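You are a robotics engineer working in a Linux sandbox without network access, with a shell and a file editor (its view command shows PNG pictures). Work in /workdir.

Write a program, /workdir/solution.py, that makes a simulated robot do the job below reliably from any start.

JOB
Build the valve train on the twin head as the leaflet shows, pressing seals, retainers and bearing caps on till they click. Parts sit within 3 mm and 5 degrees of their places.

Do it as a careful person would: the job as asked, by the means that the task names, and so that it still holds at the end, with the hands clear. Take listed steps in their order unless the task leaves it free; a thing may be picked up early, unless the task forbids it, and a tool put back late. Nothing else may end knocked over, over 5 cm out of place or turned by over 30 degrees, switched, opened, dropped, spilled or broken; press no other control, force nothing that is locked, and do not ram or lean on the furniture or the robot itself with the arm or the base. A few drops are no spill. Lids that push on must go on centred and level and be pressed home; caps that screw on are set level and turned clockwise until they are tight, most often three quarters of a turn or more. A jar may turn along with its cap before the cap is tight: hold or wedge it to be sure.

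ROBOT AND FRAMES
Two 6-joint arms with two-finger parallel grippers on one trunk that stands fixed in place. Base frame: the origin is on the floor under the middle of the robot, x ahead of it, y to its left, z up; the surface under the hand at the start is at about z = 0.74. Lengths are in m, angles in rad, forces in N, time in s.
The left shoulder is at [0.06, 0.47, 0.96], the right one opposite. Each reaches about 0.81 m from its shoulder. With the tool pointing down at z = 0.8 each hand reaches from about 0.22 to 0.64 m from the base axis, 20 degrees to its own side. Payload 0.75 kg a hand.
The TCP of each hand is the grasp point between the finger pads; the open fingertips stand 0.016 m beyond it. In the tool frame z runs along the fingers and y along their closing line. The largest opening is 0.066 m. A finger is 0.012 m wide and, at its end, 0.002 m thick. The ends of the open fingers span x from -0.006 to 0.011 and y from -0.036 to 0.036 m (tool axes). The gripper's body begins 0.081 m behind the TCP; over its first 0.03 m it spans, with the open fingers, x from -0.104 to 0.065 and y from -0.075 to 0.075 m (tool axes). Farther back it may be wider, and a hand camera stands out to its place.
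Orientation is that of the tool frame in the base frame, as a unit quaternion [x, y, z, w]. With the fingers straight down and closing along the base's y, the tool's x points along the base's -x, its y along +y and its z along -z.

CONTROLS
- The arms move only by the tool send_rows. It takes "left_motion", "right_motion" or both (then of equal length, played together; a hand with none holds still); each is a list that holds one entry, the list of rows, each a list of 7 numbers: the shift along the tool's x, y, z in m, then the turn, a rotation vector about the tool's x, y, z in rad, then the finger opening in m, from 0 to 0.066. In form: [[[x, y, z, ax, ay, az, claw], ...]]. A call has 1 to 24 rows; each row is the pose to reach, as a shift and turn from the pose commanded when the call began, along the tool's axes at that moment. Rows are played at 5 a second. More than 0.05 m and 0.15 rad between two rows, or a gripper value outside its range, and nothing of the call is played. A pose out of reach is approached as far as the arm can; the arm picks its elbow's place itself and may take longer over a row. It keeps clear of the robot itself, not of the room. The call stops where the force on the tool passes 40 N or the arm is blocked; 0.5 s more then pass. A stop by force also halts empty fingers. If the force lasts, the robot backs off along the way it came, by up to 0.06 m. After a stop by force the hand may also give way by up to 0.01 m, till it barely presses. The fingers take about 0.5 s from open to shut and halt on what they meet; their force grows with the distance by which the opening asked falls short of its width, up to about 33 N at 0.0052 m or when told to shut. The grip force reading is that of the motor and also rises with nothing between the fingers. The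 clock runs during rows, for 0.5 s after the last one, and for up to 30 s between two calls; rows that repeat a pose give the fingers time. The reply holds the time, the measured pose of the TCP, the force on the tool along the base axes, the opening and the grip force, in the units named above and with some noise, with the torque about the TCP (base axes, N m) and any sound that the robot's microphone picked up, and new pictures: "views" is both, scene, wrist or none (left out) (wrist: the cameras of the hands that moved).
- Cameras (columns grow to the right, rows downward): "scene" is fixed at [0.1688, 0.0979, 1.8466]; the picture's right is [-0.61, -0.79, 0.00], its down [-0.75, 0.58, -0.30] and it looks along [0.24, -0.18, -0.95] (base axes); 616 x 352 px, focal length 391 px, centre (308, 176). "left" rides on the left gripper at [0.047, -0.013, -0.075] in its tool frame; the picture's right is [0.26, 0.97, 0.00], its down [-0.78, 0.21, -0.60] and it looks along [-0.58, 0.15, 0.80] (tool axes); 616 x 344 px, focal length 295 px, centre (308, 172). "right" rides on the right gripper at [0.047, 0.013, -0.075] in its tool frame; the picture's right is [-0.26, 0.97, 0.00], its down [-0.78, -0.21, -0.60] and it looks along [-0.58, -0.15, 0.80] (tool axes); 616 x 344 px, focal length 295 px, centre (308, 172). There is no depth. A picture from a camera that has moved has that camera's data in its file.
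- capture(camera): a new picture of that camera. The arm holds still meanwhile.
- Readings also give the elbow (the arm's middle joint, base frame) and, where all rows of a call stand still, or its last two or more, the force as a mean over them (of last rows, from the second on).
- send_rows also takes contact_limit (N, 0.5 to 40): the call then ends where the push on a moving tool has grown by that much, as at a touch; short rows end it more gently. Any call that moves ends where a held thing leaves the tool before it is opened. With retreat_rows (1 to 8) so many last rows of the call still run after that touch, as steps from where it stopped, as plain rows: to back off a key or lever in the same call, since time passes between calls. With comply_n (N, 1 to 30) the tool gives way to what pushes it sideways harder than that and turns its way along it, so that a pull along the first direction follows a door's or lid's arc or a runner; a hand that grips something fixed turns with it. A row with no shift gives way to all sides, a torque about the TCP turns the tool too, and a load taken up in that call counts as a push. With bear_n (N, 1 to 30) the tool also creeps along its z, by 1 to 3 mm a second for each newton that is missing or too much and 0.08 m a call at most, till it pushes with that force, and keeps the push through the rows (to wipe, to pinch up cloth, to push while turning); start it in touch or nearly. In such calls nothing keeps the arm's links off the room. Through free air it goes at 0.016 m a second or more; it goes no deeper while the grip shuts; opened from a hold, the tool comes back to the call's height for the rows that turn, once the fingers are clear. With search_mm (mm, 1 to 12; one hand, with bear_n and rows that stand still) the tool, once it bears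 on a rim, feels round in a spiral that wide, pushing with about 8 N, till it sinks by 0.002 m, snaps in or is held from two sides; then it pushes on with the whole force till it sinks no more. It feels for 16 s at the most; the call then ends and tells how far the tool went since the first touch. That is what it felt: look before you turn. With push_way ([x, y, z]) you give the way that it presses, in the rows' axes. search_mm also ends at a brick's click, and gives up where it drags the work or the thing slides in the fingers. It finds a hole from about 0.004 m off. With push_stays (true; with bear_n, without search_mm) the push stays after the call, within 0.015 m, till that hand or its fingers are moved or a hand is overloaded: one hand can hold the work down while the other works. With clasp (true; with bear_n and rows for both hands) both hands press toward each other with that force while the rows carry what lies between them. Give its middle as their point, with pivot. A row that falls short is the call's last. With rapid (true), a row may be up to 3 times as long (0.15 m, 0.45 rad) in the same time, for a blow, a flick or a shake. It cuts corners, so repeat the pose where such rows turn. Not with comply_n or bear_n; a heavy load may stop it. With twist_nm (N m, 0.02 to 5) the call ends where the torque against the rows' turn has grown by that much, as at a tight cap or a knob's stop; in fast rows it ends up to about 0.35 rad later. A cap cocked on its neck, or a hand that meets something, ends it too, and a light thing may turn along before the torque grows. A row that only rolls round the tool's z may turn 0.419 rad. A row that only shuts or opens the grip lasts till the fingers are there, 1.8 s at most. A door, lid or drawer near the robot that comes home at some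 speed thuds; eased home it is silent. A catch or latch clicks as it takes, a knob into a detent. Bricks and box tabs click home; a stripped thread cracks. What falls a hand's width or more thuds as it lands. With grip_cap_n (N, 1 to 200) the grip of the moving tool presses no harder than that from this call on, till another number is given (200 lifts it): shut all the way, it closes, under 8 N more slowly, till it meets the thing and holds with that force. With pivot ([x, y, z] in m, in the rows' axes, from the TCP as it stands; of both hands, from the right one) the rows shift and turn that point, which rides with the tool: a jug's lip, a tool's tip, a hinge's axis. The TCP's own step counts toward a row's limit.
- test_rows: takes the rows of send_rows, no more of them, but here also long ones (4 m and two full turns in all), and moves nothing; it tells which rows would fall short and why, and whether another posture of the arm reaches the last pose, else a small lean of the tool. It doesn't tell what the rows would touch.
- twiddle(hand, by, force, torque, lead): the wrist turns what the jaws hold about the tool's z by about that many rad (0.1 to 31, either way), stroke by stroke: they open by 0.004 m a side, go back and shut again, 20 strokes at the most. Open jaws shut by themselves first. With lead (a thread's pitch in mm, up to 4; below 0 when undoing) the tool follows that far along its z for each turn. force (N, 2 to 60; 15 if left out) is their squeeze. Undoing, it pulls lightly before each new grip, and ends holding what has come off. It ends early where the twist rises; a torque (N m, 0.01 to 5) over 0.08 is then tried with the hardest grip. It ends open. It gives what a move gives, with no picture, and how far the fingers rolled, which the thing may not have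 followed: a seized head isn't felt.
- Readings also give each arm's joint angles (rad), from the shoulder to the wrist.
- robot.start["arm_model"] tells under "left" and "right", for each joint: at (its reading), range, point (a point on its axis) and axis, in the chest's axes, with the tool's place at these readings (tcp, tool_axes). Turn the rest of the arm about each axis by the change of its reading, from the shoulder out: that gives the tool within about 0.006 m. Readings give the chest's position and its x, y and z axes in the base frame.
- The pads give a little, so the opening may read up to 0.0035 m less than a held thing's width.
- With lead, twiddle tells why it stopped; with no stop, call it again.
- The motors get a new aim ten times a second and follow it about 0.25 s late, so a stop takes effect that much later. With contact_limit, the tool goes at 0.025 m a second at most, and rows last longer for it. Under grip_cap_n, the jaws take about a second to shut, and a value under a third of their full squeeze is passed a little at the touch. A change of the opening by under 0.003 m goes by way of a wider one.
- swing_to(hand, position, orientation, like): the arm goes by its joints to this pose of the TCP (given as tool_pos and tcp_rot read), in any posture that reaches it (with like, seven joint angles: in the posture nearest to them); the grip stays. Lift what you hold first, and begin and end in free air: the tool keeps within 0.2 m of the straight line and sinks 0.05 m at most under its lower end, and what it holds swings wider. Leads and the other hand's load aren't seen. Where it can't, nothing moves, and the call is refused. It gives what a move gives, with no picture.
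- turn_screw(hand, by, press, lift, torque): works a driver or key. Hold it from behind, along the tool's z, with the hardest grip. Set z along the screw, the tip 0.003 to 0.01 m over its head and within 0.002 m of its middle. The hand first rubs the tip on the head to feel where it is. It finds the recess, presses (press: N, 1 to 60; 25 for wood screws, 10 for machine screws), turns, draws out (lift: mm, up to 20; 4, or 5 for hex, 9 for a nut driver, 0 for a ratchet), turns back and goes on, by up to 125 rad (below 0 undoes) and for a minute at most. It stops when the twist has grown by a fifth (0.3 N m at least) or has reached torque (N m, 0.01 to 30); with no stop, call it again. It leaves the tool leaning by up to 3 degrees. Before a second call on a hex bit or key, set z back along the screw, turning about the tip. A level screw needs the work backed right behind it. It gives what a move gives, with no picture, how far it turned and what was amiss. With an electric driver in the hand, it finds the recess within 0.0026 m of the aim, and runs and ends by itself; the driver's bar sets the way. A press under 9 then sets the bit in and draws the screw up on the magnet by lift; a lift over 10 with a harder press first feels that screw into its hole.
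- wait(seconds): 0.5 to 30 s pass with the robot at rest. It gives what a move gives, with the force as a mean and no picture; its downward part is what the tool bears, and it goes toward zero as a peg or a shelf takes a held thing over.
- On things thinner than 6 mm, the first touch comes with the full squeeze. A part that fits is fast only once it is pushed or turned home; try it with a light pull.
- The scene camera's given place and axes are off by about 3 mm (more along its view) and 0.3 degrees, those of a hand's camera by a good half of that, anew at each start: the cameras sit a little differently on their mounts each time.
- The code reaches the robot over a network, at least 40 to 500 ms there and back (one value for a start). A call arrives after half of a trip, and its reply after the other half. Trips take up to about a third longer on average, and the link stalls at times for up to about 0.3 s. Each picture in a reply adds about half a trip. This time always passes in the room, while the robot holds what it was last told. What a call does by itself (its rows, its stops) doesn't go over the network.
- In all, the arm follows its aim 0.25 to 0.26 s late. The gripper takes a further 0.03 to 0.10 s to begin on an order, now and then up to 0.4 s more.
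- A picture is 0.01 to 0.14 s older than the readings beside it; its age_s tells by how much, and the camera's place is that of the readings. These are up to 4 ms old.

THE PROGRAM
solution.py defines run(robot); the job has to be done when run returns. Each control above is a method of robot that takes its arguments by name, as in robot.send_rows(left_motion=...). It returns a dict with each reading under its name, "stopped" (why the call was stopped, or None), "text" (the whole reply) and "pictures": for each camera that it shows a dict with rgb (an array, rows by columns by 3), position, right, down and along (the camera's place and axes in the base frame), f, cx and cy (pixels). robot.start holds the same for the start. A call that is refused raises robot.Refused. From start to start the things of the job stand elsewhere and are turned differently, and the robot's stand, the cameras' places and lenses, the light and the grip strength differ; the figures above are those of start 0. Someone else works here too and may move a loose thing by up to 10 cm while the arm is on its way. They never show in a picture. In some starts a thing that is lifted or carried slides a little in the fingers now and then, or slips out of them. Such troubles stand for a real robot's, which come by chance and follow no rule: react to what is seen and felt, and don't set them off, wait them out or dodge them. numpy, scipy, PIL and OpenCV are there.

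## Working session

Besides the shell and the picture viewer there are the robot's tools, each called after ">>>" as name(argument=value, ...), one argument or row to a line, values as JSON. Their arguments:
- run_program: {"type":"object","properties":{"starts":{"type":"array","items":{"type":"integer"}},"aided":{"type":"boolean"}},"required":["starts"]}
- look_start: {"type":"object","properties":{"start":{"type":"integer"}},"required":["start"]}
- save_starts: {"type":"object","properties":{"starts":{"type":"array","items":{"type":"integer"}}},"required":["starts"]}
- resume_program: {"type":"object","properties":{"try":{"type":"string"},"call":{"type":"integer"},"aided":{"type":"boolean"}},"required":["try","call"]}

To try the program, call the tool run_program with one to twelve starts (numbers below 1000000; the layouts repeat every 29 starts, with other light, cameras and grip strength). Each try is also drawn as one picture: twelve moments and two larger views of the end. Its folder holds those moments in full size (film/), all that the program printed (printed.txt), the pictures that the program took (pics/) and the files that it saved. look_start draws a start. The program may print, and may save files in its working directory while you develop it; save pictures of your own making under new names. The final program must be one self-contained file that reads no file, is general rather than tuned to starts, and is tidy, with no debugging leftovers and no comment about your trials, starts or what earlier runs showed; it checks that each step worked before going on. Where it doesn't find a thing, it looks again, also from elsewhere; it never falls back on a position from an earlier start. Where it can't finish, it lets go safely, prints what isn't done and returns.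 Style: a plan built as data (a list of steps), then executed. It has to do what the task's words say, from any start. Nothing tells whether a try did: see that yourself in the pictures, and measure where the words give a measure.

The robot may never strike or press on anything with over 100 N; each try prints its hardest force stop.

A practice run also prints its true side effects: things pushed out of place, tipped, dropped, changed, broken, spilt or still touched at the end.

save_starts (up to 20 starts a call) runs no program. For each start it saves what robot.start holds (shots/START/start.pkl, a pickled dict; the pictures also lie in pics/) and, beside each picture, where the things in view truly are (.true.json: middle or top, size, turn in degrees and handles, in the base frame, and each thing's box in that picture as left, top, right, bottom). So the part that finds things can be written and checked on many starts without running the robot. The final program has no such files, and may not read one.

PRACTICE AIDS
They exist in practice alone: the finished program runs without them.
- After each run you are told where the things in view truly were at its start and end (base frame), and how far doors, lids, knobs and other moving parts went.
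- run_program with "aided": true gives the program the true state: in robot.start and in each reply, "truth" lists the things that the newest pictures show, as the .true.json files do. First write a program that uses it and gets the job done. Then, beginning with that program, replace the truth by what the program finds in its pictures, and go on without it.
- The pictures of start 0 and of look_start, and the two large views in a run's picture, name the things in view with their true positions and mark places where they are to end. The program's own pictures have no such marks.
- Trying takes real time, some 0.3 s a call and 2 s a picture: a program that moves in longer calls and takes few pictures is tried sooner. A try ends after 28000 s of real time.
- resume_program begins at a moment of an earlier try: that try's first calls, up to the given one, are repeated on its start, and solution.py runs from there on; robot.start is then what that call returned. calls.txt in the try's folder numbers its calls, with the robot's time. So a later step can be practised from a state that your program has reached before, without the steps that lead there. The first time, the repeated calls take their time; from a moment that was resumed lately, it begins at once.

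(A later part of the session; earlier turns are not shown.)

```bash
cd /workdir; cat src/h_find.py
```

```text
# ---------------------------------------------------------------- finding loose things

WHOLE_TABLE = ((0.16, -0.68), (0.80, 0.68))
BACK_OF_TABLE = ((0.50, -0.60), (1.0, 0.45))
OWN_COLOURS = (rubber, coil, black)


class Overview:
    """Views laid together as seen from above: a thing's colour, and the run of edges, at the height of its rim."""

    def __init__(self, looks, views, world, area, highest):
        self.looks, self.cell = looks, max(looks.size.max() / 95, 1.4 * MM)
        x, y = np.meshgrid(*(np.arange(low, high, self.cell) for low, high in zip(*area)), indexing="ij")
        floor = world.floor(x, y)
        self.free = (floor <= highest) & (top_at(x, y, world.keep_out) == TABLE)
        self.points = np.dstack([x, y, np.where(self.free, floor, TABLE) + looks.rim + (looks is CAMSHAFT) * 23 * MM])
        sums = np.zeros(x.shape + (4,), np.float32)
        for view in views:
            coarse = self.points[2::5, 2::5]
            seen = view.shows(coarse, 0) & (np.linalg.norm(coarse - view.pose.p, axis=2) < 0.5)
            seen[seen] = ~hidden(coarse[seen], view.pose.p, [(HEAD, world.head)], -2 * MM)
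            if seen.sum() > 3:
                window = tuple(slice(5 * index.min(), 5 * index.max() + 5) for index in np.nonzero(seen))
                mask = np.pad(seen, (0, 1)).repeat(5, 0).repeat(5, 1)[:len(x), :x.shape[1]]
                sums[window] += self.evidence(view, self.points[window], mask[window])
        sums /= sums[..., 3:] + 0.01
        self.colour, self.edges = sums[..., 0], cv2.GaussianBlur(sums[..., 1:3], (0, 0), 1.0)

    def evidence(self, view, points, mask):
        """Weighted layers: colour, the two parts of the edges' doubled angle, and the weight itself."""
        pixels, distance = view.project(points), np.linalg.norm(points - view.pose.p, axis=2)
        scale = view.f / np.median(distance[mask])
        image = view.sample(pixels, self.looks.edges, scale).reshape(mask.shape + (-1,))
        gy, gx = (cv2.Scharr(image, cv2.CV_32F, dx, 1 - dx).reshape(image.shape) / 32 for dx in (1, 0))
        strength = (gx * gx + gy * gy).mean(2) + 9
        layers = [view.sample(pixels, self.looks.colour, scale), (gx * gx - gy * gy).mean(2) / strength,
                  (2 * gx * gy).mean(2) / strength, np.ones(mask.shape)]
        return np.dstack(layers) * (mask * view.open_at(pixels) * (0.3 / distance) ** 4)[..., None]

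    def outline_match(self, heading):
        """How well the edges follow the thing's rim if it stands at each cell."""
        points, tangents = self.looks.shape.outline(9 * EZ)
        keep = (abs(points[:, 2] - self.looks.rim) < 1.5 * MM + (self.looks is CAMSHAFT) * 6 * MM) & (abs(tangents[:, 2]) < 0.7)
        cells = np.rint(points[keep] @ about_z(heading).T / self.cell).astype(int)[:, :2]
        doubled = 2 * (np.arctan2(tangents[keep, 1], tangents[keep, 0]) + heading)
        half, match = abs(cells).max(), 0
        for layer, part in enumerate((np.cos(doubled), np.sin(doubled))):
            kernel = np.zeros((2 * half + 1,) * 2, np.float32)
            np.add.at(kernel, tuple((cells + half).T), -part / len(cells))
            match = match + cv2.filter2D(self.edges[..., layer], -1, kernel, borderType=cv2.BORDER_CONSTANT)
        return match

    def colour_match(self, heading):
        """How well the colour has the thing's pattern if it stands at each cell."""
        reach = self.looks.size[:2] / 2 + abs(self.looks.middle[:2]) + 6 * MM
        steps = np.arange(-int(norm(reach) / self.cell), int(norm(reach) / self.cell) + 1) * self.cell
        points = np.dstack(np.meshgrid(steps, steps, -0.03, indexing="ij")) @ about_z(heading)
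        near = (abs(points[..., :2]) < reach).all(2)
        own, other = (shape.front(points[near], 9 * EZ) for shape in self.looks.skin)
        kernel = np.zeros(near.shape, np.float32)
        kernel[near] = np.where(own > other, 1 / (own > other).sum(), -1 / (own <= other).sum())
        return cv2.filter2D(self.colour, -1, kernel, borderType=cv2.BORDER_CONSTANT)

    def peaks(self, response, least, count):
        response, found = response * self.free, []
        while len(found) < count and response.max() > least:
            i, j = np.unravel_index(response.argmax(), response.shape)
            found.append((i, j))
            cv2.circle(response, (int(j), int(i)), int(min(0.7 * self.looks.size[1], 0.03) / self.cell), -1, -1)
        return found

    def seeds(self, count):
        """The likeliest places of the thing, each with its heading."""
        looks = self.looks
        if looks.round:
            blur = looks.size[0] / 4 / self.cell
            colour = cv2.GaussianBlur(self.colour, (0, 0), blur)
            rims = [] if looks is SPRING else self.peaks(self.outline_match(0) * (0.15 + ramp(colour, 0, 0.4)), 0.1, count)
            spots = self.peaks(colour - cv2.GaussianBlur(self.colour, (0, 0), 2.5 * blur), 0.07, count)
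            return [(self.points[a], 0) for a in rims + [a for a in spots if all(math.dist(a, b) > 1.3 * blur for b in rims)]]
        best, headings = np.zeros(self.colour.shape), np.zeros(self.colour.shape)
        for heading in np.arange(0, 2 * math.pi / len(looks.spins), 3.5 * self.cell / looks.size.max()):
            match = self.outline_match(heading) + self.colour_match(heading)
            headings[match > best] = heading
            best = np.maximum(best, match)
        return [(self.points[cell], headings[cell]) for cell in self.peaks(best, 0.25, count)]


def likeness(looks, view, pose, blockers=()):
    """How well the view has the thing's colour where the pose puts it, and the shift that would suit better.

    What stands beside the thing may have the same colour, so the colour tells nothing there.
    """
    middle = pose(looks.middle)
    scale, outline = view.scale(middle), view.project(pose(looks.corners))
    low, high = np.clip([outline.min(0) - 2 * MM * scale, outline.max(0) + 2 * MM * scale], 0, view.rgb.shape[1::-1])
    pixels = np.dstack(np.meshgrid(*np.linspace(low, high, 60 if looks.large else 26).T))
    seen = view.sample(pixels, looks.colour, scale)
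    shown = view.open_at(pixels)
    pixels, seen = pixels[shown], seen[shown]
    behind = pose.inv(view.pose.p + view.ray(pixels) * (view.f / scale + norm(looks.size)))
    eye = pose.inv(view.pose.p)
    own, other = (shape.front(behind, eye) for shape in looks.skin)
    expected = own > other
    if expected.sum() < 4:
        return 0.0, np.zeros(3)
    stray, shift = 0, np.zeros(3)
    if looks.colour in OWN_COLOURS:
        foot = view.at_height(pixels, pose(looks.corners)[:, 2].min() + 3 * MM)
        telling = ~hidden(foot, view.pose.p, blockers * looks.round, 1 * MM)
        stray = seen[telling & ~expected & (looks.shape.front(behind, eye, 12 * MM) >= 0)].sum()
        if min(expected @ telling.astype(int), seen @ telling) >= 2:
            centres = [np.average(pixels, 0, telling * weights) for weights in (expected, seen)]
            shift = np.diff(view.at_height(centres, middle[2]), axis=0)[0]
    return seen[expected].sum() / (expected.sum() + stray), shift


def fit_thing(looks, view, guess, prior, reaches, blockers=(), pivot=None):
    """Fits a thing's edges, turning it about its middle or another point of its own."""
    pivot = Pose(looks.middle if pivot is None else pivot)
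    fit = fit_edges(view, [(looks.shape, pivot.inv)], guess @ pivot, prior, reaches, blockers, looks.edges)
    fit.pose = fit.pose @ pivot.inv
    return fit


def reaches_for(view, pose, distance):
    """Ever narrower searches (px) for edges that may be so far off."""
    first = np.clip(distance * view.scale(pose.p), 2, 14)
    return np.rint(np.geomspace(first, 2, 2 + int(first > 5) + int(first > 9))).astype(int)


def best_fit(fits):
    """The fit that explains most; the first one unless another is clearly better."""
    return max(fits, key=lambda fit: fit.share + 0.04 * (fit is fits[0]))


def fit_closely(kind, view, guesses, prior, distance, blockers=(), pivot=None):
    """The best fit to a close view that starts from one of the guesses, turning about the part's middle or a pivot.

    Its pose is as like the first guess as may be; its roll tells how far a camshaft's lobes are turned from there.
    """
    def best(looks, starts):
        return best_fit([fit_thing(looks, view, start, prior, reaches_for(view, start, distance), blockers,
                                   None if pivot is None else start.inv(pivot)) for start in starts])

    fit = best(kind, guesses)
    for looks, alike in kind.closer:
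        fit = best(looks, [fit.pose @ other for other in alike])
    pose = Part(kind, fit.pose).like(guesses[0])
    fit.pose, fit.roll = pose, turn_of(pose.r.T @ fit.pose.r)[0] * (kind is CAMSHAFT)
    return fit


def fit_head(view, world, guess, seat, distance, blockers):
    """Where the head stands in a close view of a seat, by its edges and those of what sits firmly on it."""
    loose = (SPRING.shape, CAMSHAFT.shape)
    shapes = [(shape, seat.inv @ pose) for shape, pose in world.assembly() if shape not in loose]
    blockers = blockers + [(shape, guess @ pose) for shape, pose in world.assembly() if shape in loose]
    starts = [guess @ seat @ Pose(shift) for shift in around(distance, EX, EY)]
    fit = best_fit([fit_edges(view, shapes, start, spread(1.5, 0.4), reaches_for(view, start, distance), blockers)
                    for start in starts])
    note("head", fit.share, fit.count, fit.pose.step_from(starts[0]) / U6)
    mark(view, shapes, fit.pose, blockers)
    return fit.pose @ seat.inv if fit.share > 0.3 else guess


def around(distance, *axes):
    """No shift and, if a single fit can't be trusted to reach so far, shifts each way along the axes."""
    return [np.zeros(3)] + [side * distance * axis for axis in axes for side in (1, -1) if distance > 3 * MM]


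def on_face(pose, radii, height):
    """Rings of points round a part's axis (mm)."""
    circle = np.c_[np.cos(HEADINGS), np.sin(HEADINGS), 0 * HEADINGS]
    return np.array([pose((circle * radius + height * EZ) * MM) for radius in radii])


def shows_seated(view, world, kind, seat):
    """Whether a slanting view shows a part of this kind right down in the seat. It tells little along the line of sight.

    An empty bore has nearly a tappet's outline, but the black retainer shows in it. A camshaft can't lie aside in its
    saddles, but it may ride on a collar.
    """
    head = fit_head(view, world, world.head, seat, 4 * MM, [(kind.shape, world.head @ seat)])
    guesses = [(head @ seat).shifted(height * MM * EZ) for height in (0, 6, 12)]
    blockers = [(shape, head @ pose) for shape, pose in world.assembly()]
    prior, deepest = spread(1, 2, 1, 2), 10 * MM
    if kind is CAMSHAFT:
        aside = np.r_[head.r[:, 1], 0, 0, 0] / (0.1 * MM)
        prior, deepest = spread(2, 2, 0.05, 3) + np.outer(aside, aside), 6 * MM
    fit = fit_closely(kind, view, guesses, prior, 3 * MM, blockers)
    ends = kind.middle + kind.size * np.array([(-0.45, 0, 0), (0.45, 0, 0)] if kind.large else [(0, 0, 0.45)])
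    off = fit.pose(ends) - guesses[0](ends)
    across = np.linalg.norm(np.cross(off, unit(guesses[0](ends) - view.pose.p)), axis=1).max()
    note("confirm", fit.share, fit.count, across / MM, angle_between(view.pose.p - fit.pose.p, EZ) / DEG, off / MM)
    mark(view, kind, fit.pose, blockers)
    if kind is TAPPET and view.sample(view.project(on_face(fit.pose, (6, 10), 24)), dark, 0).mean() > 0.04:
        return False
    return fit.share > 0.33 and fit.count > 20 and across < (2 if kind is TAPPET else 3.3) * MM and abs(off).max() < deepest


def merit(view, looks, pose, blockers):
    """How much of a thing a view shows, and how finely."""
    points = pose(looks.core(0.8))
    shown = view.shows(points, 3)
    shown[shown] = ~hidden(points[shown], view.pose.p, blockers, -3 * MM)
    return shown.mean() ** 3 / norm(pose.p - view.pose.p) if shown.mean() > 0.45 else 0


def postures(looks, world, spot, heading):
    """Ways in which a thing may rest near a spot: its pose, how far (degrees) it may be tilted further, how usual it is."""
    x, y = spot[:2]
    floor = float(world.floor(x, y))
    if looks is CAMSHAFT:
        askew = [(26, 7, 4, 0.9), (26, -7, 4, 0.9), (40, 0, 4, 0.9)] * (looks in world.dropped)
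        return [(Pose((x, y, TABLE + z * MM), about_z(heading + flip) @ about_y(lean * DEG)), play, usual)
                for z, lean, play, usual in [(30, 0, 1, 1), (16, -3, 1, 1)] + askew for flip in (0, math.pi)]
    ways = [(resting(looks, x, y, heading, 0, floor), 0.7, 1)]
    if looks.large:
        return ways
    floors = world.floor(x + 0.65 * looks.size[0] * np.cos(HEADINGS), y + 0.65 * looks.size[0] * np.sin(HEADINGS))
    if np.ptp(floors) > 3 * MM and looks.round:
        downhill = np.angle(np.exp(1j * HEADINGS[floors < floors.mean()]).sum())
        leans = (18, 36, 65, -65) if looks is SPRING else (18, 36)
        usual = 0.95 if np.ptp(floors) < 8 * MM else 0.75
        ways += [(resting(looks, x, y, downhill, lean * DEG, floors.min()), 6, usual) for lean in leans]
    usual = 1 if looks in (SEAL, SPRING) else 0.9 if looks in world.dropped else 0.6
    headings = HEADINGS[:8] if looks is SPRING else HEADINGS[::2] if looks.round else (heading, heading + math.pi)
    ways += [(resting(looks, x, y, way, math.pi / 2, floor), 3, usual) for way in headings if usual > 0.6]
    return ways + [(resting(looks, x, y, heading, math.pi, floor), 0.7, usual)] * (looks is not SPRING)


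def suits_mat(view, pose):
    """How well a camshaft goes with what shows at and beyond its ends, and beside it: the mat, or the rest under it."""
    def shares(paint, frame, along, across):
        """Of the points of a patch that are in sight, the share that has the paint and the share that has not."""
        pixels = view.project(frame([(x * MM, side * y * MM, 0) for x in along for y in across for side in (1, -1)]))
        seen = view.sample(pixels, paint, 0)[view.open_at(pixels)]
        return np.array([seen.sum(), (1 - seen).sum()]) / (len(seen) + 1)

    sideways = unit(np.cross(view.pose.p - pose.p, pose.r[:, 0]))
    facing = Pose(pose.p, np.c_[pose.r[:, 0], sideways, np.cross(pose.r[:, 0], sideways)])
    # Each patch: its paint, where it lies (mm), and how much it speaks against the pose to have and to lack the paint.
    patches = [(bare_mat, range(-104, -70, 4), (3,), (0.6, 0)), (bare_mat, range(80, 118, 4), (3,), (0.6, 0)),
               (bare_mat, range(-150, -126, 4), (3,), (0, 0.25)), (bare_mat, range(148, 170, 4), (3,), (0, 0.25)),
               (dark, (117, 118), (13, 15, 17), (0, 0.4)), (dark, (-117, -118), (13, 15, 17), (0.3, 0))]
    doubts = [shares(paint, facing, along, across) @ weights for paint, along, across, weights in patches]
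    bare, covered = shares(bare_mat, level(*pose.p[:2], TABLE + 6 * MM, pose.yaw), range(-80, 81, 8), (17,))
    doubts.append(0.37 * ((bare > 0.43 * covered) != (pose.p[2] < TABLE + 23 * MM)))
    return np.prod(1 - np.array(doubts))


def suits_face(view, pose):
    """How well a standing tappet's upper end looks as it should: evenly bright if closed, darker within the rim if open."""
    upright = pose.r[2, 2] > 0
    inner, rim = view.sample(view.project(on_face(pose, (11.3, 14), 24 if upright else 0.6)), plain, 0)[..., 0]
    closed = ramp(np.median(inner / (rim + 1)), 0.62, 0.85)
    if abs(pose.r[2, 2]) < 0.7:
        return 1
    return 0.55 + 0.45 * closed if upright else 1.35 - closed * (0.35 + 0.45 * ramp(view.scale(pose.p), 1200, 1700))


def credit(looks, view, fit, blockers):
    """How surely a fit shows the thing. Bare metal mirrors the mat and looks like much else: its whole outline must show."""
    colour = likeness(looks, view, fit.pose, blockers)[0] / (0.7 if looks.colour is metal else 1)
    edges = fit.evenness if looks in (RETAINER, TAPPET, CAP) else fit.share
    if looks is CAMSHAFT:
        edges *= 1.7 * suits_mat(view, fit.pose)
    elif looks is TAPPET:
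        edges *= suits_face(view, fit.pose)
    elif looks is SEAL or (looks is RETAINER and fit.pose.r[2, 2] < -0.7):
        edges *= 1.25 if looks is SEAL else 1.15
    return edges * min(colour, 1) ** 0.5 * min(fit.count / 12, 1)


def try_posture(looks, views, pose, play, blockers):
    """Fits a posture to each view by itself, the best view last. Returns how well it fits, and the pose."""
    score = total = 0
    for view, weight in views[::-1]:
        fitted = pose
        for _ in range(2 * (looks.round and looks.colour in OWN_COLOURS)):
            fitted = fitted.shifted(np.clip(likeness(looks, view, fitted, blockers)[1], -5 * MM, 5 * MM))
        prior = spread(4, play, 3 if looks.large else 12, 0.8 + play / 5)
        fit = fit_thing(looks, view, fitted, prior, reaches_for(view, pose, max(looks.size) ** 0.5 / 45), blockers)
        score += weight * credit(looks, view, fit, blockers)
        total += weight
    return score / total, fit.pose


def likeliest(parts):
    return max(parts, key=lambda part: part.score)


def identify(looks, views, world, ways, without=None):
    """The thing in the likeliest of some postures at one spot, with a score from 0 to 1."""
    first = ways[0][0]
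    spot = first(looks.middle)
    blockers = [body for body in world.bodies(without) if body[0].distance(body[1].inv(spot[None]))[0] < 0.08]
    views = sorted(((view, merit(view, looks, first, blockers)) for view in views), key=lambda pair: -pair[1])
    views = [pair for pair in views[:2] if pair[1] > 0.4 * views[0][1]]
    if not views:
        return Part(looks, first, 0)
    tried = []
    for pose, play, usual in ways:
        score, pose = try_posture(looks, views, pose, play, blockers)
        tried.append(Part(looks, pose, score * usual))
        if tried[0].score > 0.8:
            break
    best = likeliest(tried)
    if looks.round and 0.2 < best.score < 0.8:
        score, pose = try_posture(looks, views, best.pose, 12, blockers)
        best = likeliest([best, Part(looks, pose, score * 0.8 * ways[tried.index(best)][2])])
    if looks is SPRING and best.lean > math.pi / 2:
        best.pose = best.pose @ looks.end_for_end
    return best


def collides(part, bodies):
    """Whether a part would stand in one of the bodies."""
    core = part.pose(part.kind.core(0.45))
    return any((shape.distance(pose.inv(core)) < -1.5 * MM).mean() > 0.15 for shape, pose in bodies)


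def find_table(views, world):
    """The table's two corners: how far the mat's colour reaches from the head, within the arms' range."""
    x, y = np.meshgrid(np.arange(0.1, 0.7, 5 * MM), np.arange(-0.6, 0.6, 5 * MM), indexing="ij")
    points = np.dstack([x, y, np.full(x.shape, TABLE)])
    shown = np.array([view.shows(points) for view in views]) & (top_at(x, y, world.obstacles()) == TABLE)
    bare = shown * [view.sample(view.project(points), bare_mat, 0) for view in views]
    limits = []
    for places, middle, others in ((x[:, 0], world.head.p[0], (0, 2)), (y[0], world.head.p[1], (0, 1))):
        beyond = np.r_[places[[0, -1]], places[bare.sum(others) <= 0.2 * shown.sum(others)]]
        limits.append((beyond[beyond < middle].max(), beyond[beyond > middle].min()))
    return np.transpose(limits)


def find_leaflet(views, world):
    """The room that the leaflet takes up, if it shows."""
    seeds = Overview(LEAFLET, views, world, BACK_OF_TABLE, TABLE + 8 * MM).seeds(1)
    return [(LEAFLET.shape, level(x, y, TABLE, wrap(2 * heading) / 2)) for (x, y, _), heading in seeds]


def find(looks, views, world, count, area=WHOLE_TABLE, without=None):
    """Up to so many things of one kind that the views show and the world doesn't know, the likeliest first."""
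    fallen = looks in world.dropped
    seeds = Overview(looks, views, world, area, TABLE + (0.2 if fallen else 8 * MM)).seeds(2 * count + 4)
    spots = [postures(looks, world, *seed) for seed in seeds]
    for seat in world.free_seats(looks) if fallen else ():
        if (area[0] < (world.head @ seat).p[:2]).all() and ((world.head @ seat).p[:2] < area[1]).all():
            spots.append([((world.head @ seat).shifted(height * MM * EZ), 3, 0.9) for height in (0, 6, 12, 18)])
    found, bodies = [], world.obstacles(without)
    for part in sorted((identify(looks, views, world, ways, without) for ways in spots), key=world.belief, reverse=True):
        others = [(looks.shape, other.pose) for other in found]
        if part.score > 0.15 and not collides(part, others + bodies * (world.seat_under(part) is None)):
            found.append(part)
    return found[:count]
```

```bash
cd /workdir; cat src/i_place.py; cat src/e_space.py
```

```text
# ---------------------------------------------------------------- getting about, and looking

# Places of the left tool (x, y, z, azimuth, tilt) from which its camera covers its half of the table.
SURVEY = ((0.50, 0.30, 0.95, -15, -25), (0.50, 0.40, 0.95, 30, -12), (0.45, 0.55, 0.95, -105, -25),
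          (0.58, 0.45, 1.00, -90, -33), (0.25, 0.55, 0.95, -105, -25), (0.25, 0.45, 1.00, -75, -37),
          (0.25, 0.25, 1.00, -105, -25), (0.40, 0.25, 0.98, -75, 0), (0.50, 0.20, 0.98, -90, 0),
          (0.45, 0.20, 0.98, -120, -12), (0.50, 0.20, 0.98, -135, -12))
# How those places change from one survey to the next.
VARIANTS = ((0, 0, 0, 0, 0), (-0.02, 0.03, 0, 20, 6), (0, 0.02, 0, -20, 6), (-0.03, 0.05, 0.02, 35, 12))
PARKED = (0.40, 0.52, 1.0, 8, 0)
# Above everything that lies loose.
HEADROOM = TABLE + 65 * MM
# The kinds in the order in which they are looked for: the large and the coloured ones first.
SOUGHT = (HOUSING, CAMSHAFT, SPRING, SEAL, RETAINER, CAP, TAPPET)
SURE = 0.35
# Ways to look at a thing: where it is in the camera's frame, and the tool's tilts, the best one first.
Sight = namedtuple("Sight", "place tilts")
CLOSE = Sight((0, 0, 0.24), (-25, -5, 15))
WIDE = Sight((0, -0.08, 0.33), (-25, -5, 15))
SLANTING = Sight((0, 0, 0.21), (10, 0, 20))


def mirrored(arm, x, y, z, azimuth, tilt):
    side = 1 if arm.hand == "left" else -1
    return Pose((x, side * y, z), leaning(side * azimuth * DEG, tilt * DEG))


def lifted(arm, q, height):
    """The posture q with the tool raised to at least that height, and drawn in if the arm needs that."""
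    pose, shoulder, raised = arm.pose_at(q), SHOULDERS[arm.hand], q.copy()
    if pose.p[2] < height:
        wrist = pose.p + (height - pose.p[2]) * EZ - WRIST * pose.r[:, 2] - shoulder
        wrist[:2] *= min(math.sqrt(max(0.59 ** 2 - wrist[2] ** 2, 0.1)) / norm(wrist[:2]), 1)
        raised[1:3] = within_limits(arm, Pose(shoulder + wrist + WRIST * pose.r[:, 2], pose.r))[1:3]
        raised[4] = min(q[4] + (q - raised)[1:3].sum() * math.cos(q[3]), HIGHEST[4])
    return raised


def within_limits(arm, pose):
    return np.clip(arm.joints_for(pose), LOWEST, HIGHEST)


class Workplace:
    """The arms, and what they know of the table."""

    def __init__(self, robot):
        self.arms = [Arm(robot, hand) for hand in HANDS]
        self.world = World()
        self.surveys = 0

    def travel(self, arm, goal, load=None, without=None, look=False):
        """Goes to the goal by the lowest way that clears everything. load: points of what is held."""
        arm.anchor()
        bodies, end = self.world.obstacles(without), within_limits(arm, goal)
        points = both_fingers(max(arm.claw, arm.gap))[::3]
        points = points if load is None else np.vstack([points, load])
        ways = []
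        for height in np.r_[0, np.arange(0.84, 1.07, 0.035)]:
            corners = [arm.q, lifted(arm, arm.q, height), lifted(arm, end, height), end]
            path = [q for a, b in zip(corners, corners[1:]) if norm(b - a) > 1e-3 for q in arm.sweep(a, b)] or [end]
            fine = [arm.q] + [a + (b - a) * s for a, b in zip([arm.q] + path, path) for s in (0.34, 0.67, 1)]
            tools = [arm.pose_at(q) for q in fine]
            moved = np.array([tool(points) for tool in tools])
            room = np.minimum(np.minimum(clearance(moved, 0, bodies), body_room(arm, tools, bodies)),
                              moved[..., 2].min(1) - HEADROOM + 22 * MM)
            away = [np.linalg.norm(moved[:, 0, :2] - moved[i, 0, :2], axis=1) for i in (0, -1)]
            needed = np.minimum(np.minimum(room[0] + away[0] / 4, room[-1] + away[1] / 4) - 3 * MM, 22 * MM)
            ways.append(((room - needed).min(), path))
            if (room >= needed).all():
                break
        path = max(ways, key=lambda way: way[0])[1]
        note("travel", arm.hand, height, len(path), (room - needed).min() / MM)
        if arm.run(path, rest=int(look), look=look):
            raise Mishap("the arm was stopped on its way")

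    def park(self, but=None):
        for arm in self.arms:
            if arm is not but and norm(arm.pose.p - mirrored(arm, *PARKED).p) > 0.05:
                self.travel(arm, mirrored(arm, *PARKED))

    def stand_clear(self):
        for _ in range(3):
            with suppress(Mishap):
                return self.park()

    def both_to(self, place, look=False):
        for arm in self.arms:
            arm.anchor()
        paths = {arm: arm.sweep(arm.q, within_limits(arm, mirrored(arm, *place))) for arm in self.arms}
        play_together({arm: arm.aims_for(path) for arm, path in paths.items()}, 1, look)

    def survey(self):
        """Both hands look over the whole table, each time from other places."""
        if self.world.head:
            self.park()
        views = []
        for place in np.add(SURVEY, VARIANTS[self.surveys % len(VARIANTS)]):
            self.both_to(place, look=True)
            views += [arm.look() for arm in self.arms]
        self.both_to(PARKED)
        self.surveys += 1
        return views

    def get_bearings(self):
        """Finds the head, learns from it how the arms err, and finds all that lies about."""
        world, views, sightings = self.world, [], []
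        while min(sum(s.arm is arm for s in sightings) for arm in self.arms) < 2:
            if self.surveys == len(VARIANTS):
                raise Mishap("the head is not to be seen")
            for view in self.survey():
                views.append(view)
                fit = find_head(view)
                sightings += [Sighting(view, fit)] if fit.share > 0.5 and fit.count > 150 else []
        head = calibrate(self.arms, sightings)
        for view in views:
            view.pose = view.arm.pose_at(view.q) @ view.arm.mount
        world.head = labelled(head, views)
        note("head", len(sightings), world.head.p / MM, world.head.yaw / DEG)
        world.keep_out += find_leaflet(views, world)
        world.fixtures += [(BOARD.shape, level(*b.pose.p[:2], TABLE, b.pose.yaw)) for b in find(BOARD, views, world, 1)]
        world.table = find_table(views, world)
        note("table", world.table / MM)
        self.take_stock(views)
        cradled = [part for part in world.loose(CAMSHAFT) if part.pose.p[2] > TABLE + 23 * MM]
        for rest in cradled or find(REST, views, world, 1, world.table + np.outer((1, -1), (0.02, 0.02))):
            world.fixtures.append((REST.shape, level(*rest.pose.p[:2], TABLE, rest.pose.yaw)))

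    def take_stock(self, views):
        """Finds anew all parts that are not yet seated."""
        world = self.world
        world.parts = []
        for kind in SOUGHT:
            count = len(world.free_seats(kind))
            world.parts += find(kind, views, world, count + 3 * (kind in world.dropped and not kind.large)) if count else []
            note("stock", kind.name, *[brief(part) for part in world.loose(kind)])

    def look_around(self, spot, sight=CLOSE):
        """Views of a spot, one after the other, from sides that differ as much as they can."""
        bodies, options = self.world.obstacles(), []
        for arm, (rank, tilt) in itertools.product(self.arms, enumerate(sight.tilts)):
            tools = [Pose(spot - r @ arm.mount(sight.place), r) for r in (leaning(heading, tilt * DEG) for heading in HEADINGS)]
            tools = [over_table(tool, OPEN, HEADROOM) for tool in tools]
            costs = reach_costs(arm, tools, OPEN, bodies, 0) + crowding(finger_room(tools, OPEN, bodies), 15 * MM, 30 * MM)
            costs += [5 * hidden(spot[None], tool(arm.mount.p), bodies, -8 * MM)[0] for tool in tools]
            costs += 0.6 * rank + 1.5 * norm(arm.pose.p - spot)
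            options += [(cost, arm, tool) for cost, tool in zip(costs, tools) if cost < NO_WAY]
        used = []
        for _ in range(min(len(options), 3)):
            options.sort(key=lambda option: option[0] + sum(3 * math.cos(option[2].yaw - yaw) for yaw in used))
            _, arm, tool = options.pop(0)
            used.append(tool.yaw)
            self.park(but=arm)
            self.travel(arm, tool, look=True)
            yield arm.look()

    def spot(self, part, views, reach):
        """The part as the views show it, where it was or within reach of there. A lying tappet's ends look alike."""
        seen = identify(part.kind, views, self.world, [(part.pose, 0.7 + 5 * part.askew, 1)], part)
        area = part.middle[:2] + np.outer((-1, 1), (1, 1)) * (reach + part.kind.size.max() / 2)
        for rival in find(part.kind, views, self.world, 1, area, part):
            if self.world.belief(rival) > self.world.belief(seen) + 0.05 * part.kind.large:
                seen = rival
        if part.kind is TAPPET and abs(part.pose.r[2, 2]) < 0.3 and seen.pose.r[:, 2] @ part.pose.r[:, 2] < -0.7:
            seen.pose = seen.pose @ TAPPET.end_for_end
        note("spot", brief(part), "->", brief(seen))
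        mark(views[-1], part.kind, seen.pose)
        return seen

    def check_seated(self, part, seat):
        """Books a part as seated if it shows so from one side or another. Returns whether it does."""
        spot = (self.world.head @ seat)(part.kind.shape.bounds[1] * EZ)
        seated = any(shows_seated(view, self.world, part.kind, seat) for view in self.look_around(spot, SLANTING))
        if seated:
            self.world.book_seated(part, seat)
        return seated

    def check_lodged(self, kind):
        """Books those parts without a catch that have come to lie rightly in a seat."""
        for part in self.world.loose(kind):
            seat = self.world.seat_under(part)
            if seat and not kind.click:
                self.check_seated(part, seat)

    def seek(self, part, *poses):
        """Looks from several sides for a part, round each pose that it may have. Forgets it if it doesn't show."""
        world = self.world
        for pose in poses or [part.pose]:
            part.pose, views = pose, []
            for view, least in zip(self.look_around(part.middle, WIDE if part.kind.large else CLOSE), (0.6, 0.5, SURE)):
                views.append(view)
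                seen = self.spot(part, views, 0.13)
                if world.belief(seen) > least * world.leniency(seen) and (len(views) > 1 or not world.on_head(seen)):
                    part.pose, part.score = seen.pose, seen.score
                    return
        world.phantoms += [] if poses else [(part.kind, part.middle)]
        world.parts.remove(part)

    def look_closer(self, kind):
        for part in self.world.loose(kind):
            self.seek(part)

    def look_everywhere(self, kind):
        """Takes stock anew, mistrusting what has been taken for this kind so far."""
        self.world.phantoms += [(kind, part.middle) for part in self.world.loose(kind)]
        self.take_stock(self.survey())


# ---------------------------------------------------------------- room for the hand, and ways to grip

PAD = np.array([3.5 * MM, 0, TIP - 4 * MM])


def finger_points():
    """Points on a finger's skin, y counted outward from its half of the opening."""
    points = []
    for back in (0, 3, 6, 10, 14, 19, 25, 32, 40, 50, 62, 74):
        far, near = -1.4 - 0.36 * back, 8.35 + 0.2 * back + min(max(back - 45, 0) * 0.6, 9)
        inner, outer = 0.1 * back, min(2 + 0.44 * back, 30)
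        points += [(x, y, 16.3 - back) for x in np.linspace(far, near, 3 + back // 20) for y in (inner, outer)]
    return np.array(points)


FINGER = finger_points()
# The gripper's rail, its edges, the mount behind it and the wrist as balls: x, y, z and radius in the tool frame.
BODY = MM * np.array([(0, y, -96, 15) for y in range(-60, 61, 20)]
                     + [(x, y, -86, 5) for x in (-13, 13) for y in range(-70, 71, 14)]
                     + [(x, y, -100, 5) for x in (-13, 17) for y in (-70, 70)]
                     + [(-45, 0, -118, 20), (-86, 0, -116, 25), (0, 0, -135, 36), (0, 0, -185, 40)]
                     + [(x, y, -103 + 0.45 * (x + 82), 6) for x in (-97, -68) for y in (-15, 15)])
CAMERA = {"left": MM * np.array([(53, -14, -84, 12), (33, -12, -87, 6)]),
          "right": MM * np.array([(53, 14, -84, 12), (33, 12, -87, 6)])}
NO_WAY = math.inf
UPRIGHT = 55 * DEG
# The burden up to which a shoulder lifts a large part with ease.
LIFTABLE = 0.485
HEADINGS = np.arange(16) * math.pi / 8


def both_fingers(gap):
    return np.vstack([on_finger(FINGER, side, gap) for side in (1, -1)]) * MM


def clearance(points, radii, bodies):
    """The least room between the bodies and each set of balls (sets, balls, 3)."""
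    flat = points.reshape(-1, 3)
    room = np.full(len(flat), 0.06)
    radii = np.broadcast_to(radii, points.shape[:2]).ravel()
    for shape, pose in bodies:
        local, (low, high) = pose.inv(flat), shape.bounds
        near = np.maximum(low - local, local - high).max(1) < radii + 0.03
        if near.any():
            room[near] = np.minimum(room[near], shape.distance(local[near]) - radii[near])
    return room.reshape(points.shape[:2]).min(1)


def body_room(arm, tools, bodies):
    body = np.vstack([BODY, CAMERA[arm.hand]])
    balls = np.array([tool(body[:, :3]) for tool in tools])
    return np.minimum(clearance(balls, body[:, 3], bodies), (balls[..., 2] - body[:, 3]).min(1) - TABLE - 3 * MM)


def finger_room(tools, gap, bodies):
    fingers = both_fingers(gap)
    points = np.array([tool(fingers) for tool in tools])
    return np.minimum(clearance(points, 0, bodies), 3 * (points[..., 2].min(1) - TABLE) + 10 * MM)


def crowding(room, least, ample):
    """A cost that is nothing with ample room and endless with less than the least."""
    return np.where(room < least, NO_WAY, 3 * np.clip((ample - room) / (ample - least), 0, 1) ** 2)


def strain(arm, tool):
    """How awkward a pose is for the arm."""
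    q = arm.joints_for(tool)
    if (q < LOWEST).any() or (q > HIGHEST).any():
        return NO_WAY
    excess = np.array([(0.85 - q[2]) / 0.3, (0.6 - q[4]) / 0.3, (q[2] - 2.4) / 0.3, (q[4] - 1.85) / 0.25,
                       (abs(q[3]) - 1) / 0.8, (abs(q[5]) - 2.2) / 0.6])
    return (np.maximum(excess, 0) ** 2).sum() + 0.3 * abs(q[3]) + 0.15 * abs(q[5])


def burden(arm, tool):
    """The lever on which the shoulder bears the arm and a heavy part."""
    wrist, tip = (norm((tool(point) - SHOULDERS[arm.hand])[:2]) for point in (-WRIST * EZ, PAD))
    return 0.62 * wrist + 0.38 * tip


def reach_costs(arm, tools, gap, bodies, rise=0.05, cramped=False):
    """What it costs to have the tool at each pose, and to come down to it from so far above."""
    margin = -1 * MM if cramped else 1 * MM
    costs = np.array([strain(arm, tool) for tool in tools])
    usable = [i for i in np.flatnonzero(costs < NO_WAY) if strain(arm, tools[i].shifted(rise * EZ)) < NO_WAY]
    result = np.full(len(tools), NO_WAY)
    if usable:
        chosen = [tools[i] for i in usable]
        result[usable] = (costs[usable] + crowding(finger_room(chosen, gap, bodies), margin, 7 * MM)
                          + crowding(body_room(arm, chosen, bodies), 2 * margin + 3 * MM, 20 * MM))
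    return result


def lowest_tip(tool):
    """The lower of the fingertips' two corners, in the tool's frame."""
    return min(np.array([FAR_TIP, NEAR_TIP]) * MM, key=lambda corner: tool(corner)[2])


def over_table(tool, gap, floor=TABLE):
    """The tool's pose, raised as far as its fingertips need to clear the floor."""
    lowest = tool(lowest_tip(tool))[2] - abs(tool.r[2, 1]) * (gap / 2 + 2 * MM)
    return tool.shifted(max(floor + 1 * MM - lowest, 0) * EZ)


class Grip:
    """How a part is held: the fingers lean by tilt toward an azimuth of the part's frame.

    In a cramped place they open less, and may come at a slant to the side; the part lines up as they close.
    """

    def __init__(self, kind, azimuth, tilt, slant=0.0, cramped=False):
        self.azimuth, self.tilt, self.cramped = azimuth, wrap(tilt), cramped
        self.width = kind.width(azimuth)
        self.opening = min(self.width + (9 if cramped else 14) * MM, OPEN)
        self.parting = min(self.width + 6 * MM, OPEN)
        tool = Pose(r=leaning(azimuth, tilt)) @ Pose(-PAD)
        upright = abs(self.tilt) < UPRIGHT
        self.tool = tool.shifted(kind.tips - tool(lowest_tip(tool))[2] * EZ if upright else kind.middle)
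        slanted = self.tool.nudged(np.r_[0, 0, 0, about_z(azimuth) @ EX * slant], self.tool(PAD))
        self.approach = slanted.shifted(-abs(slant) * self.width / 4 * EZ * upright)

    def grasp(self, pose):
        """The tool's pose for taking a part that has this pose."""
        return over_table(pose @ self.approach, self.opening)


class Move:
    """One carry of a part by one arm, to a seat or (seat None) to a spot on the table."""

    def __init__(self, cost=NO_WAY, arm=None, part=None, grip=None, source=None, target=None, seat=None):
        self.cost, self.arm, self.part, self.grip = cost, arm, part, grip
        self.source, self.target, self.seat = source, target, seat


def by_cost(moves):
    return min(moves, key=lambda move: move.cost, default=Move())


def resting(kind, x, y, heading, lean=0.0, floor=TABLE):
    """The pose of a part with its middle over (x, y) that just touches the floor."""
    r = about_z(heading) @ about_y(lean)
    half = kind.size / 2
    return Pose(np.array([x, y, floor + abs(r[2, 2]) * half[2] + abs(r[2, 0]) * half[0]]) - r @ kind.middle, r)


class Planner:
    """Chooses arms, grips and stops on the table for the world as it stands."""

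    TILTS = np.array([-37, -25, -12, 4, 13, 20, 26, 32, 40, 48]) * DEG
    DETOUR = 7.0

    def __init__(self, arms, world):
        self.arms, self.world = arms, world
        self.known = {}

    def cheapest(self, arm, poses, grip, gap, bodies):
        """Of the poses of a part so gripped, the easiest in which the fingers pinch nothing else. Shuns past failures."""
        if norm((poses[0].p - SHOULDERS[arm.hand])[:2]) > 0.80:
            return NO_WAY, None
        tools = [grip.grasp(pose) for pose in poses]
        costs = reach_costs(arm, tools, gap, bodies, cramped=grip.cramped)
        usable = np.flatnonzero(costs < NO_WAY)
        if len(usable):
            costs[usable[finger_room([tools[i] for i in usable], grip.width, bodies) < -1.5 * MM]] = NO_WAY
        for failed in self.world.failed_grips:
            if norm(failed(PAD) - tools[0](PAD)) < 0.02:
                costs += [4 * math.exp(-(norm(tool.step_from(failed)[3:]) / (25 * DEG)) ** 2) for tool in tools]
        return costs.min(), poses[costs.argmin()]

    def grips(self, part, cramped):
        """The grips that suit the way a part lies, each with the poses of the part that it may start from."""
        kind = part.kind
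        spins = np.arange(72) * 5 * DEG if cramped and kind.round else kind.spins
        spun = [part.pose @ level(0, 0, 0, spin) for spin in spins]
        sides = (0,) if kind.round else [a * DEG for a in kind.widths if a < 180 or len(kind.spins) == 1]
        if part.lean < UPRIGHT:
            ways = [(side, tilt, spun) for side in sides for tilt in self.TILTS[not cramped:]]
        elif part.lean > 150 * DEG:
            ways = [(side, math.pi + tilt * DEG, spun) for side in sides for tilt in (-40, -32, 35, 45, 52)]
        else:
            ways = []
            for pose, side in itertools.product([part.pose] + [part.pose @ kind.end_for_end] * (kind is SPRING), (1, -1)):
                axis = pose.r[:, 2]
                lean = side * angle_between(axis, EZ)
                source = Pose(pose.p, about_z(math.atan2(side * axis[1], side * axis[0])) @ about_y(lean))
                ways += [(0, lean + tilt * DEG, [source]) for tilt in (-42, -35, -27, -12, 4, 18, 32, 40, 47)]
        slants = np.array([-20, -14, -7, 0, 7, 14, 20]) * DEG if cramped and not kind.large else [0]
        return [(Grip(kind, side, tilt, slant, cramped), poses) for side, tilt, poses in ways for slant in slants]

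    def pickups(self, part, original=None, cramped=False):
        bodies = self.world.obstacles(without=original or part)
        moves, aloft = [], Pose((0, 0, 2))
        for arm, (grip, poses) in itertools.product(self.arms, self.grips(part, cramped)):
            if body_room(arm, [aloft @ grip.tool], [(part.kind.shape, aloft)])[0] > 5 * MM:
                cost, source = self.cheapest(arm, poses, grip, grip.opening, bodies)
                if cost < NO_WAY:
                    tool = grip.grasp(source)
                    cost += 4 * abs(tool.r[2, 1]) + 30 * max(burden(arm, tool) - LIFTABLE, 0) * part.kind.large
                    moves.append(Move(cost, arm, part, grip, source))
        return moves

    def seating(self, pickup, seat):
        arm, grip, kind = pickup.arm, pickup.grip, pickup.part.kind
        if not 0 <= grip.tilt < UPRIGHT or grip.azimuth % math.pi:
            return Move()
        key = (arm, seat, grip.azimuth, grip.tilt)
            poses = [self.world.head @ seat @ level(0, 0, 0, spin) for spin in kind.spins]
            short = max(kind.floor + 2 * MM - kind.tips[2], 0) * EZ
            cost, pose = self.cheapest(arm, [pose.shifted(short) for pose in poses], grip, grip.parting,
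                                       self.world.obstacles(without=pickup.part))
            self.known[key] = cost, pose and pose.shifted(-short)
        cost, target = self.known[key]
        cost += pickup.cost + (grip.tilt / (22 * DEG)) ** 4
        return Move(cost, arm, pickup.part, grip, pickup.source, target, seat)

    def onward(self, part, original, seats):
        """What it would still cost to seat a part from where it is to be put down."""
        pickups = self.pickups(part, original)
        if part.lean < UPRIGHT:
            return by_cost(self.seating(pickup, seat) for pickup in pickups for seat in seats).cost
        return 20 + min((p.cost for p in pickups if abs(p.grip.tilt) < UPRIGHT), default=NO_WAY)

    @staticmethod
    def setdown(grip):
        """The lean at which a part so held can be let go, and the lean at which it then comes to rest."""
        rest = 0 if abs(grip.tilt) < 66 * DEG else math.copysign(math.pi / 2, grip.tilt)
        return grip.tilt - np.clip(grip.tilt - rest, -42 * DEG, 48 * DEG), rest

    def staging(self, part, seats, away_from=None):
        """The best carry to a free spot on the table from which the part is nearer to being seated."""
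        kind, best = part.kind, Move()
        bodies = self.world.obstacles(without=part)
        pickups = self.pickups(part) or self.pickups(part, cramped=True)
        pickups = sorted(pickups, key=lambda move: move.cost + 2 * min(abs(move.grip.tilt), 1.4) ** 2)[:5]
        spots, onward = self.world.free_spots(part, away_from), {}
        for (rank, (x, y, headings)), pickup in itertools.product(enumerate(spots), pickups):
            if rank >= 9 and best.cost < self.DETOUR + 2:
                break
            lean, rest = self.setdown(pickup.grip)
            poses = [resting(kind, x, y, heading, lean) for heading in headings]
            tools = [over_table(pose @ pickup.grip.tool, 0) for pose in poses]
            costs = pickup.cost + reach_costs(pickup.arm, tools, pickup.grip.opening, bodies)
            costs += 20 * abs(lean - rest) + abs(pickup.grip.tilt - lean)
            for i in np.argsort(costs)[:1 if kind.round and not rest else 6]:
                if costs[i] + (20 if rest else 0) < best.cost:
                    key = (x, y, rest, headings[i] if rest or not kind.round else 0)
                    if key not in onward:
                        onward[key] = self.onward(Part(kind, resting(kind, x, y, key[3], rest)), part, seats) if seats else 0
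                    if costs[i] + onward[key] < best.cost:
                        best = Move(costs[i] + onward[key], pickup.arm, part, pickup.grip, pickup.source, poses[i])
        return best

    def clearing(self, part, seats):
        """A carry that takes the nearest neighbour out of a part's way, if it is its neighbours that hinder."""
        def gap(other):
            return other.kind.shape.distance(other.pose.inv(part.middle[None]))[0]

        neighbours = sorted((other for other in self.world.parts if other is not part and gap(other) < 0.1), key=gap)
        cleared = copy.copy(self.world)
        cleared.parts = [other for other in cleared.parts if other not in neighbours]
        if neighbours and Planner(self.arms, cleared).easiest([part], seats).cost < NO_WAY:
            for other in neighbours:
                move = self.staging(other, [], away_from=part)
                if move.cost < NO_WAY:
                    return move
        return Move()

    def rescue(self, kind):
        """A carry that fetches a part from where it would be walled in once the seats of this kind are filled."""
        world, later = self.world, copy.copy(self.world)
        later.parts = []
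        later.seated = world.seated + [(kind, seat) for seat in world.free_seats(kind)]
        for part in world.parts:
            if HEAD.distance(world.head.inv(part.middle[None]))[0] < 0.1 and not Planner(self.arms, later).pickups(part):
                seats = world.free_seats(part.kind)
                move = self.easiest([part], seats) if part.kind is kind else self.staging(part, seats)
                if move.cost < NO_WAY:
                    return move
        return Move()

    def easiest(self, parts, seats):
        """Shares the parts out over the seats, and returns the easiest carry that this calls for."""
        table = [[by_cost(self.seating(pickup, seat) for pickup in pickups) for seat in seats]
                 for pickups in map(self.pickups, parts)]
        costs = np.array([[min(move.cost, self.DETOUR) - 3 * self.world.belief(part) for move in row]
                          for part, row in zip(parts, table)])
        for i, j in sorted(zip(*linear_sum_assignment(costs)), key=lambda pair: costs[pair]):
            move = table[i][j]
            if move.cost >= self.DETOUR:
                staged = self.staging(parts[i], [seats[j]])
                move = staged if staged.cost + 3 < move.cost else move
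            if move.cost < NO_WAY:
                return move
        return Move()

    def next_move(self, kind):
        parts, seats = self.world.loose(kind), self.world.free_seats(kind)
        for way in (lambda: self.rescue(kind), lambda: self.easiest(parts, seats),
                    lambda: by_cost(self.clearing(part, seats) for part in parts)):
            move = way()
            if move.cost < NO_WAY:
                return move
        return None
```

```bash
cd /workdir; ls runs | tail -30; grep -l slipped runs/*/printed.txt; head -c 1500 runs/024_start116/calls.txt; echo; grep -n -i "left the\|slip\|leaves" runs/024_start116/calls.txt | head
```

```text
022_start65
022_start66
022_start68
022_start69
022_start70
022_start72
023_start103
023_start104
023_start105
023_start106
023_start107
023_start108
023_start109
023_start110
023_start111
023_start112
023_start113
023_start114
024_start115
024_start116
024_start117
024_start118
024_start119
024_start120
024_start121
024_start122
024_start123
024_start124
024_start125
024_start126
runs/016_start9/printed.txt
runs/018_start32/printed.txt
runs/018_start36/printed.txt
runs/018_start39/printed.txt
runs/018_start41/printed.txt
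runs/018_start44/printed.txt
runs/020_start20/printed.txt
runs/020_start43/printed.txt
runs/020_start44/printed.txt
runs/021_start20/printed.txt
runs/021_start34/printed.txt
runs/021_start44/printed.txt
runs/022_start20/printed.txt
runs/022_start58/printed.txt
runs/022_start65/printed.txt
runs/022_start68/printed.txt
runs/022_start69/printed.txt
runs/023_start107/printed.txt
runs/023_start110/printed.txt
runs/024_start115/printed.txt
runs/024_start116/printed.txt
runs/024_start117/printed.txt
runs/024_start121/printed.txt
1 0.8 s swing_to
2 1.7 s swing_to
3 3.9 s send_rows
4 6.3 s send_rows
5 11.3 s send_rows
6 13.4 s send_rows
7 16.6 s send_rows
8 18.5 s send_rows
9 20.7 s send_rows
10 22.8 s send_rows
11 24.6 s send_rows
12 26.5 s send_rows
13 28.0 s send_rows
14 33.0 s send_rows
15 66.4 s send_rows
16 67.9 s send_rows
17 69.0 s send_rows
18 70.3 s send_rows
19 71.5 s send_rows
20 73.1 s send_rows
21 75.6 s send_rows
22 77.0 s send_rows
23 78.5 s send_rows
24 79.7 s send_rows
25 80.9 s send_rows
26 82.1 s send_rows
27 83.3 s send_rows
28 84.6 s send_rows
29 85.8 s send_rows
30 87.0 s send_rows
31 88.2 s send_rows
32 89.5 s send_rows
33 90.4 s send_rows
34 92.2 s send_rows
35 93.6 s send_rows
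36 99.2 s send_rows
37 100.7 s send_rows
38 102.0 s send_rows
39 103.2 s send_rows
40 104.4 s send_rows
41 106.1 s send_rows
42 108.7 s send_rows
43 110.3 s send_rows
44 111.7 s send_rows
45 113.0 s send_rows
46 114.2 s send_rows
47 115.5 s send_rows
48 116.7 s send_rows
49 117.9 s send_rows
50 119.1 s send_rows
51 120.3 s send_rows
52 121.5 s send_rows
53 122.8 s send_rows
54 124.0 s send_rows
55 125.2 s send_rows
56 126.4 s send_rows
57 127.6 s send_rows
58 128.6 s send_rows
59 130.2 s send_rows
60 131.6 s send_rows
61 136.2 s send_rows
62 139.1 s send_rows
63 140.4 s send_rows
64 141.5 s send_rows
65 142.7 s send_rows
66 143.9 s send_rows
67 145.5 s send_rows
68 148.4 s send_rows
69 149.7 s send_rows
70 151.1 s send_rows
71 152.3 s send_rows
72 153.5 s send_rows
73 154.8 s send_rows
74 156.0 s send_ro
```

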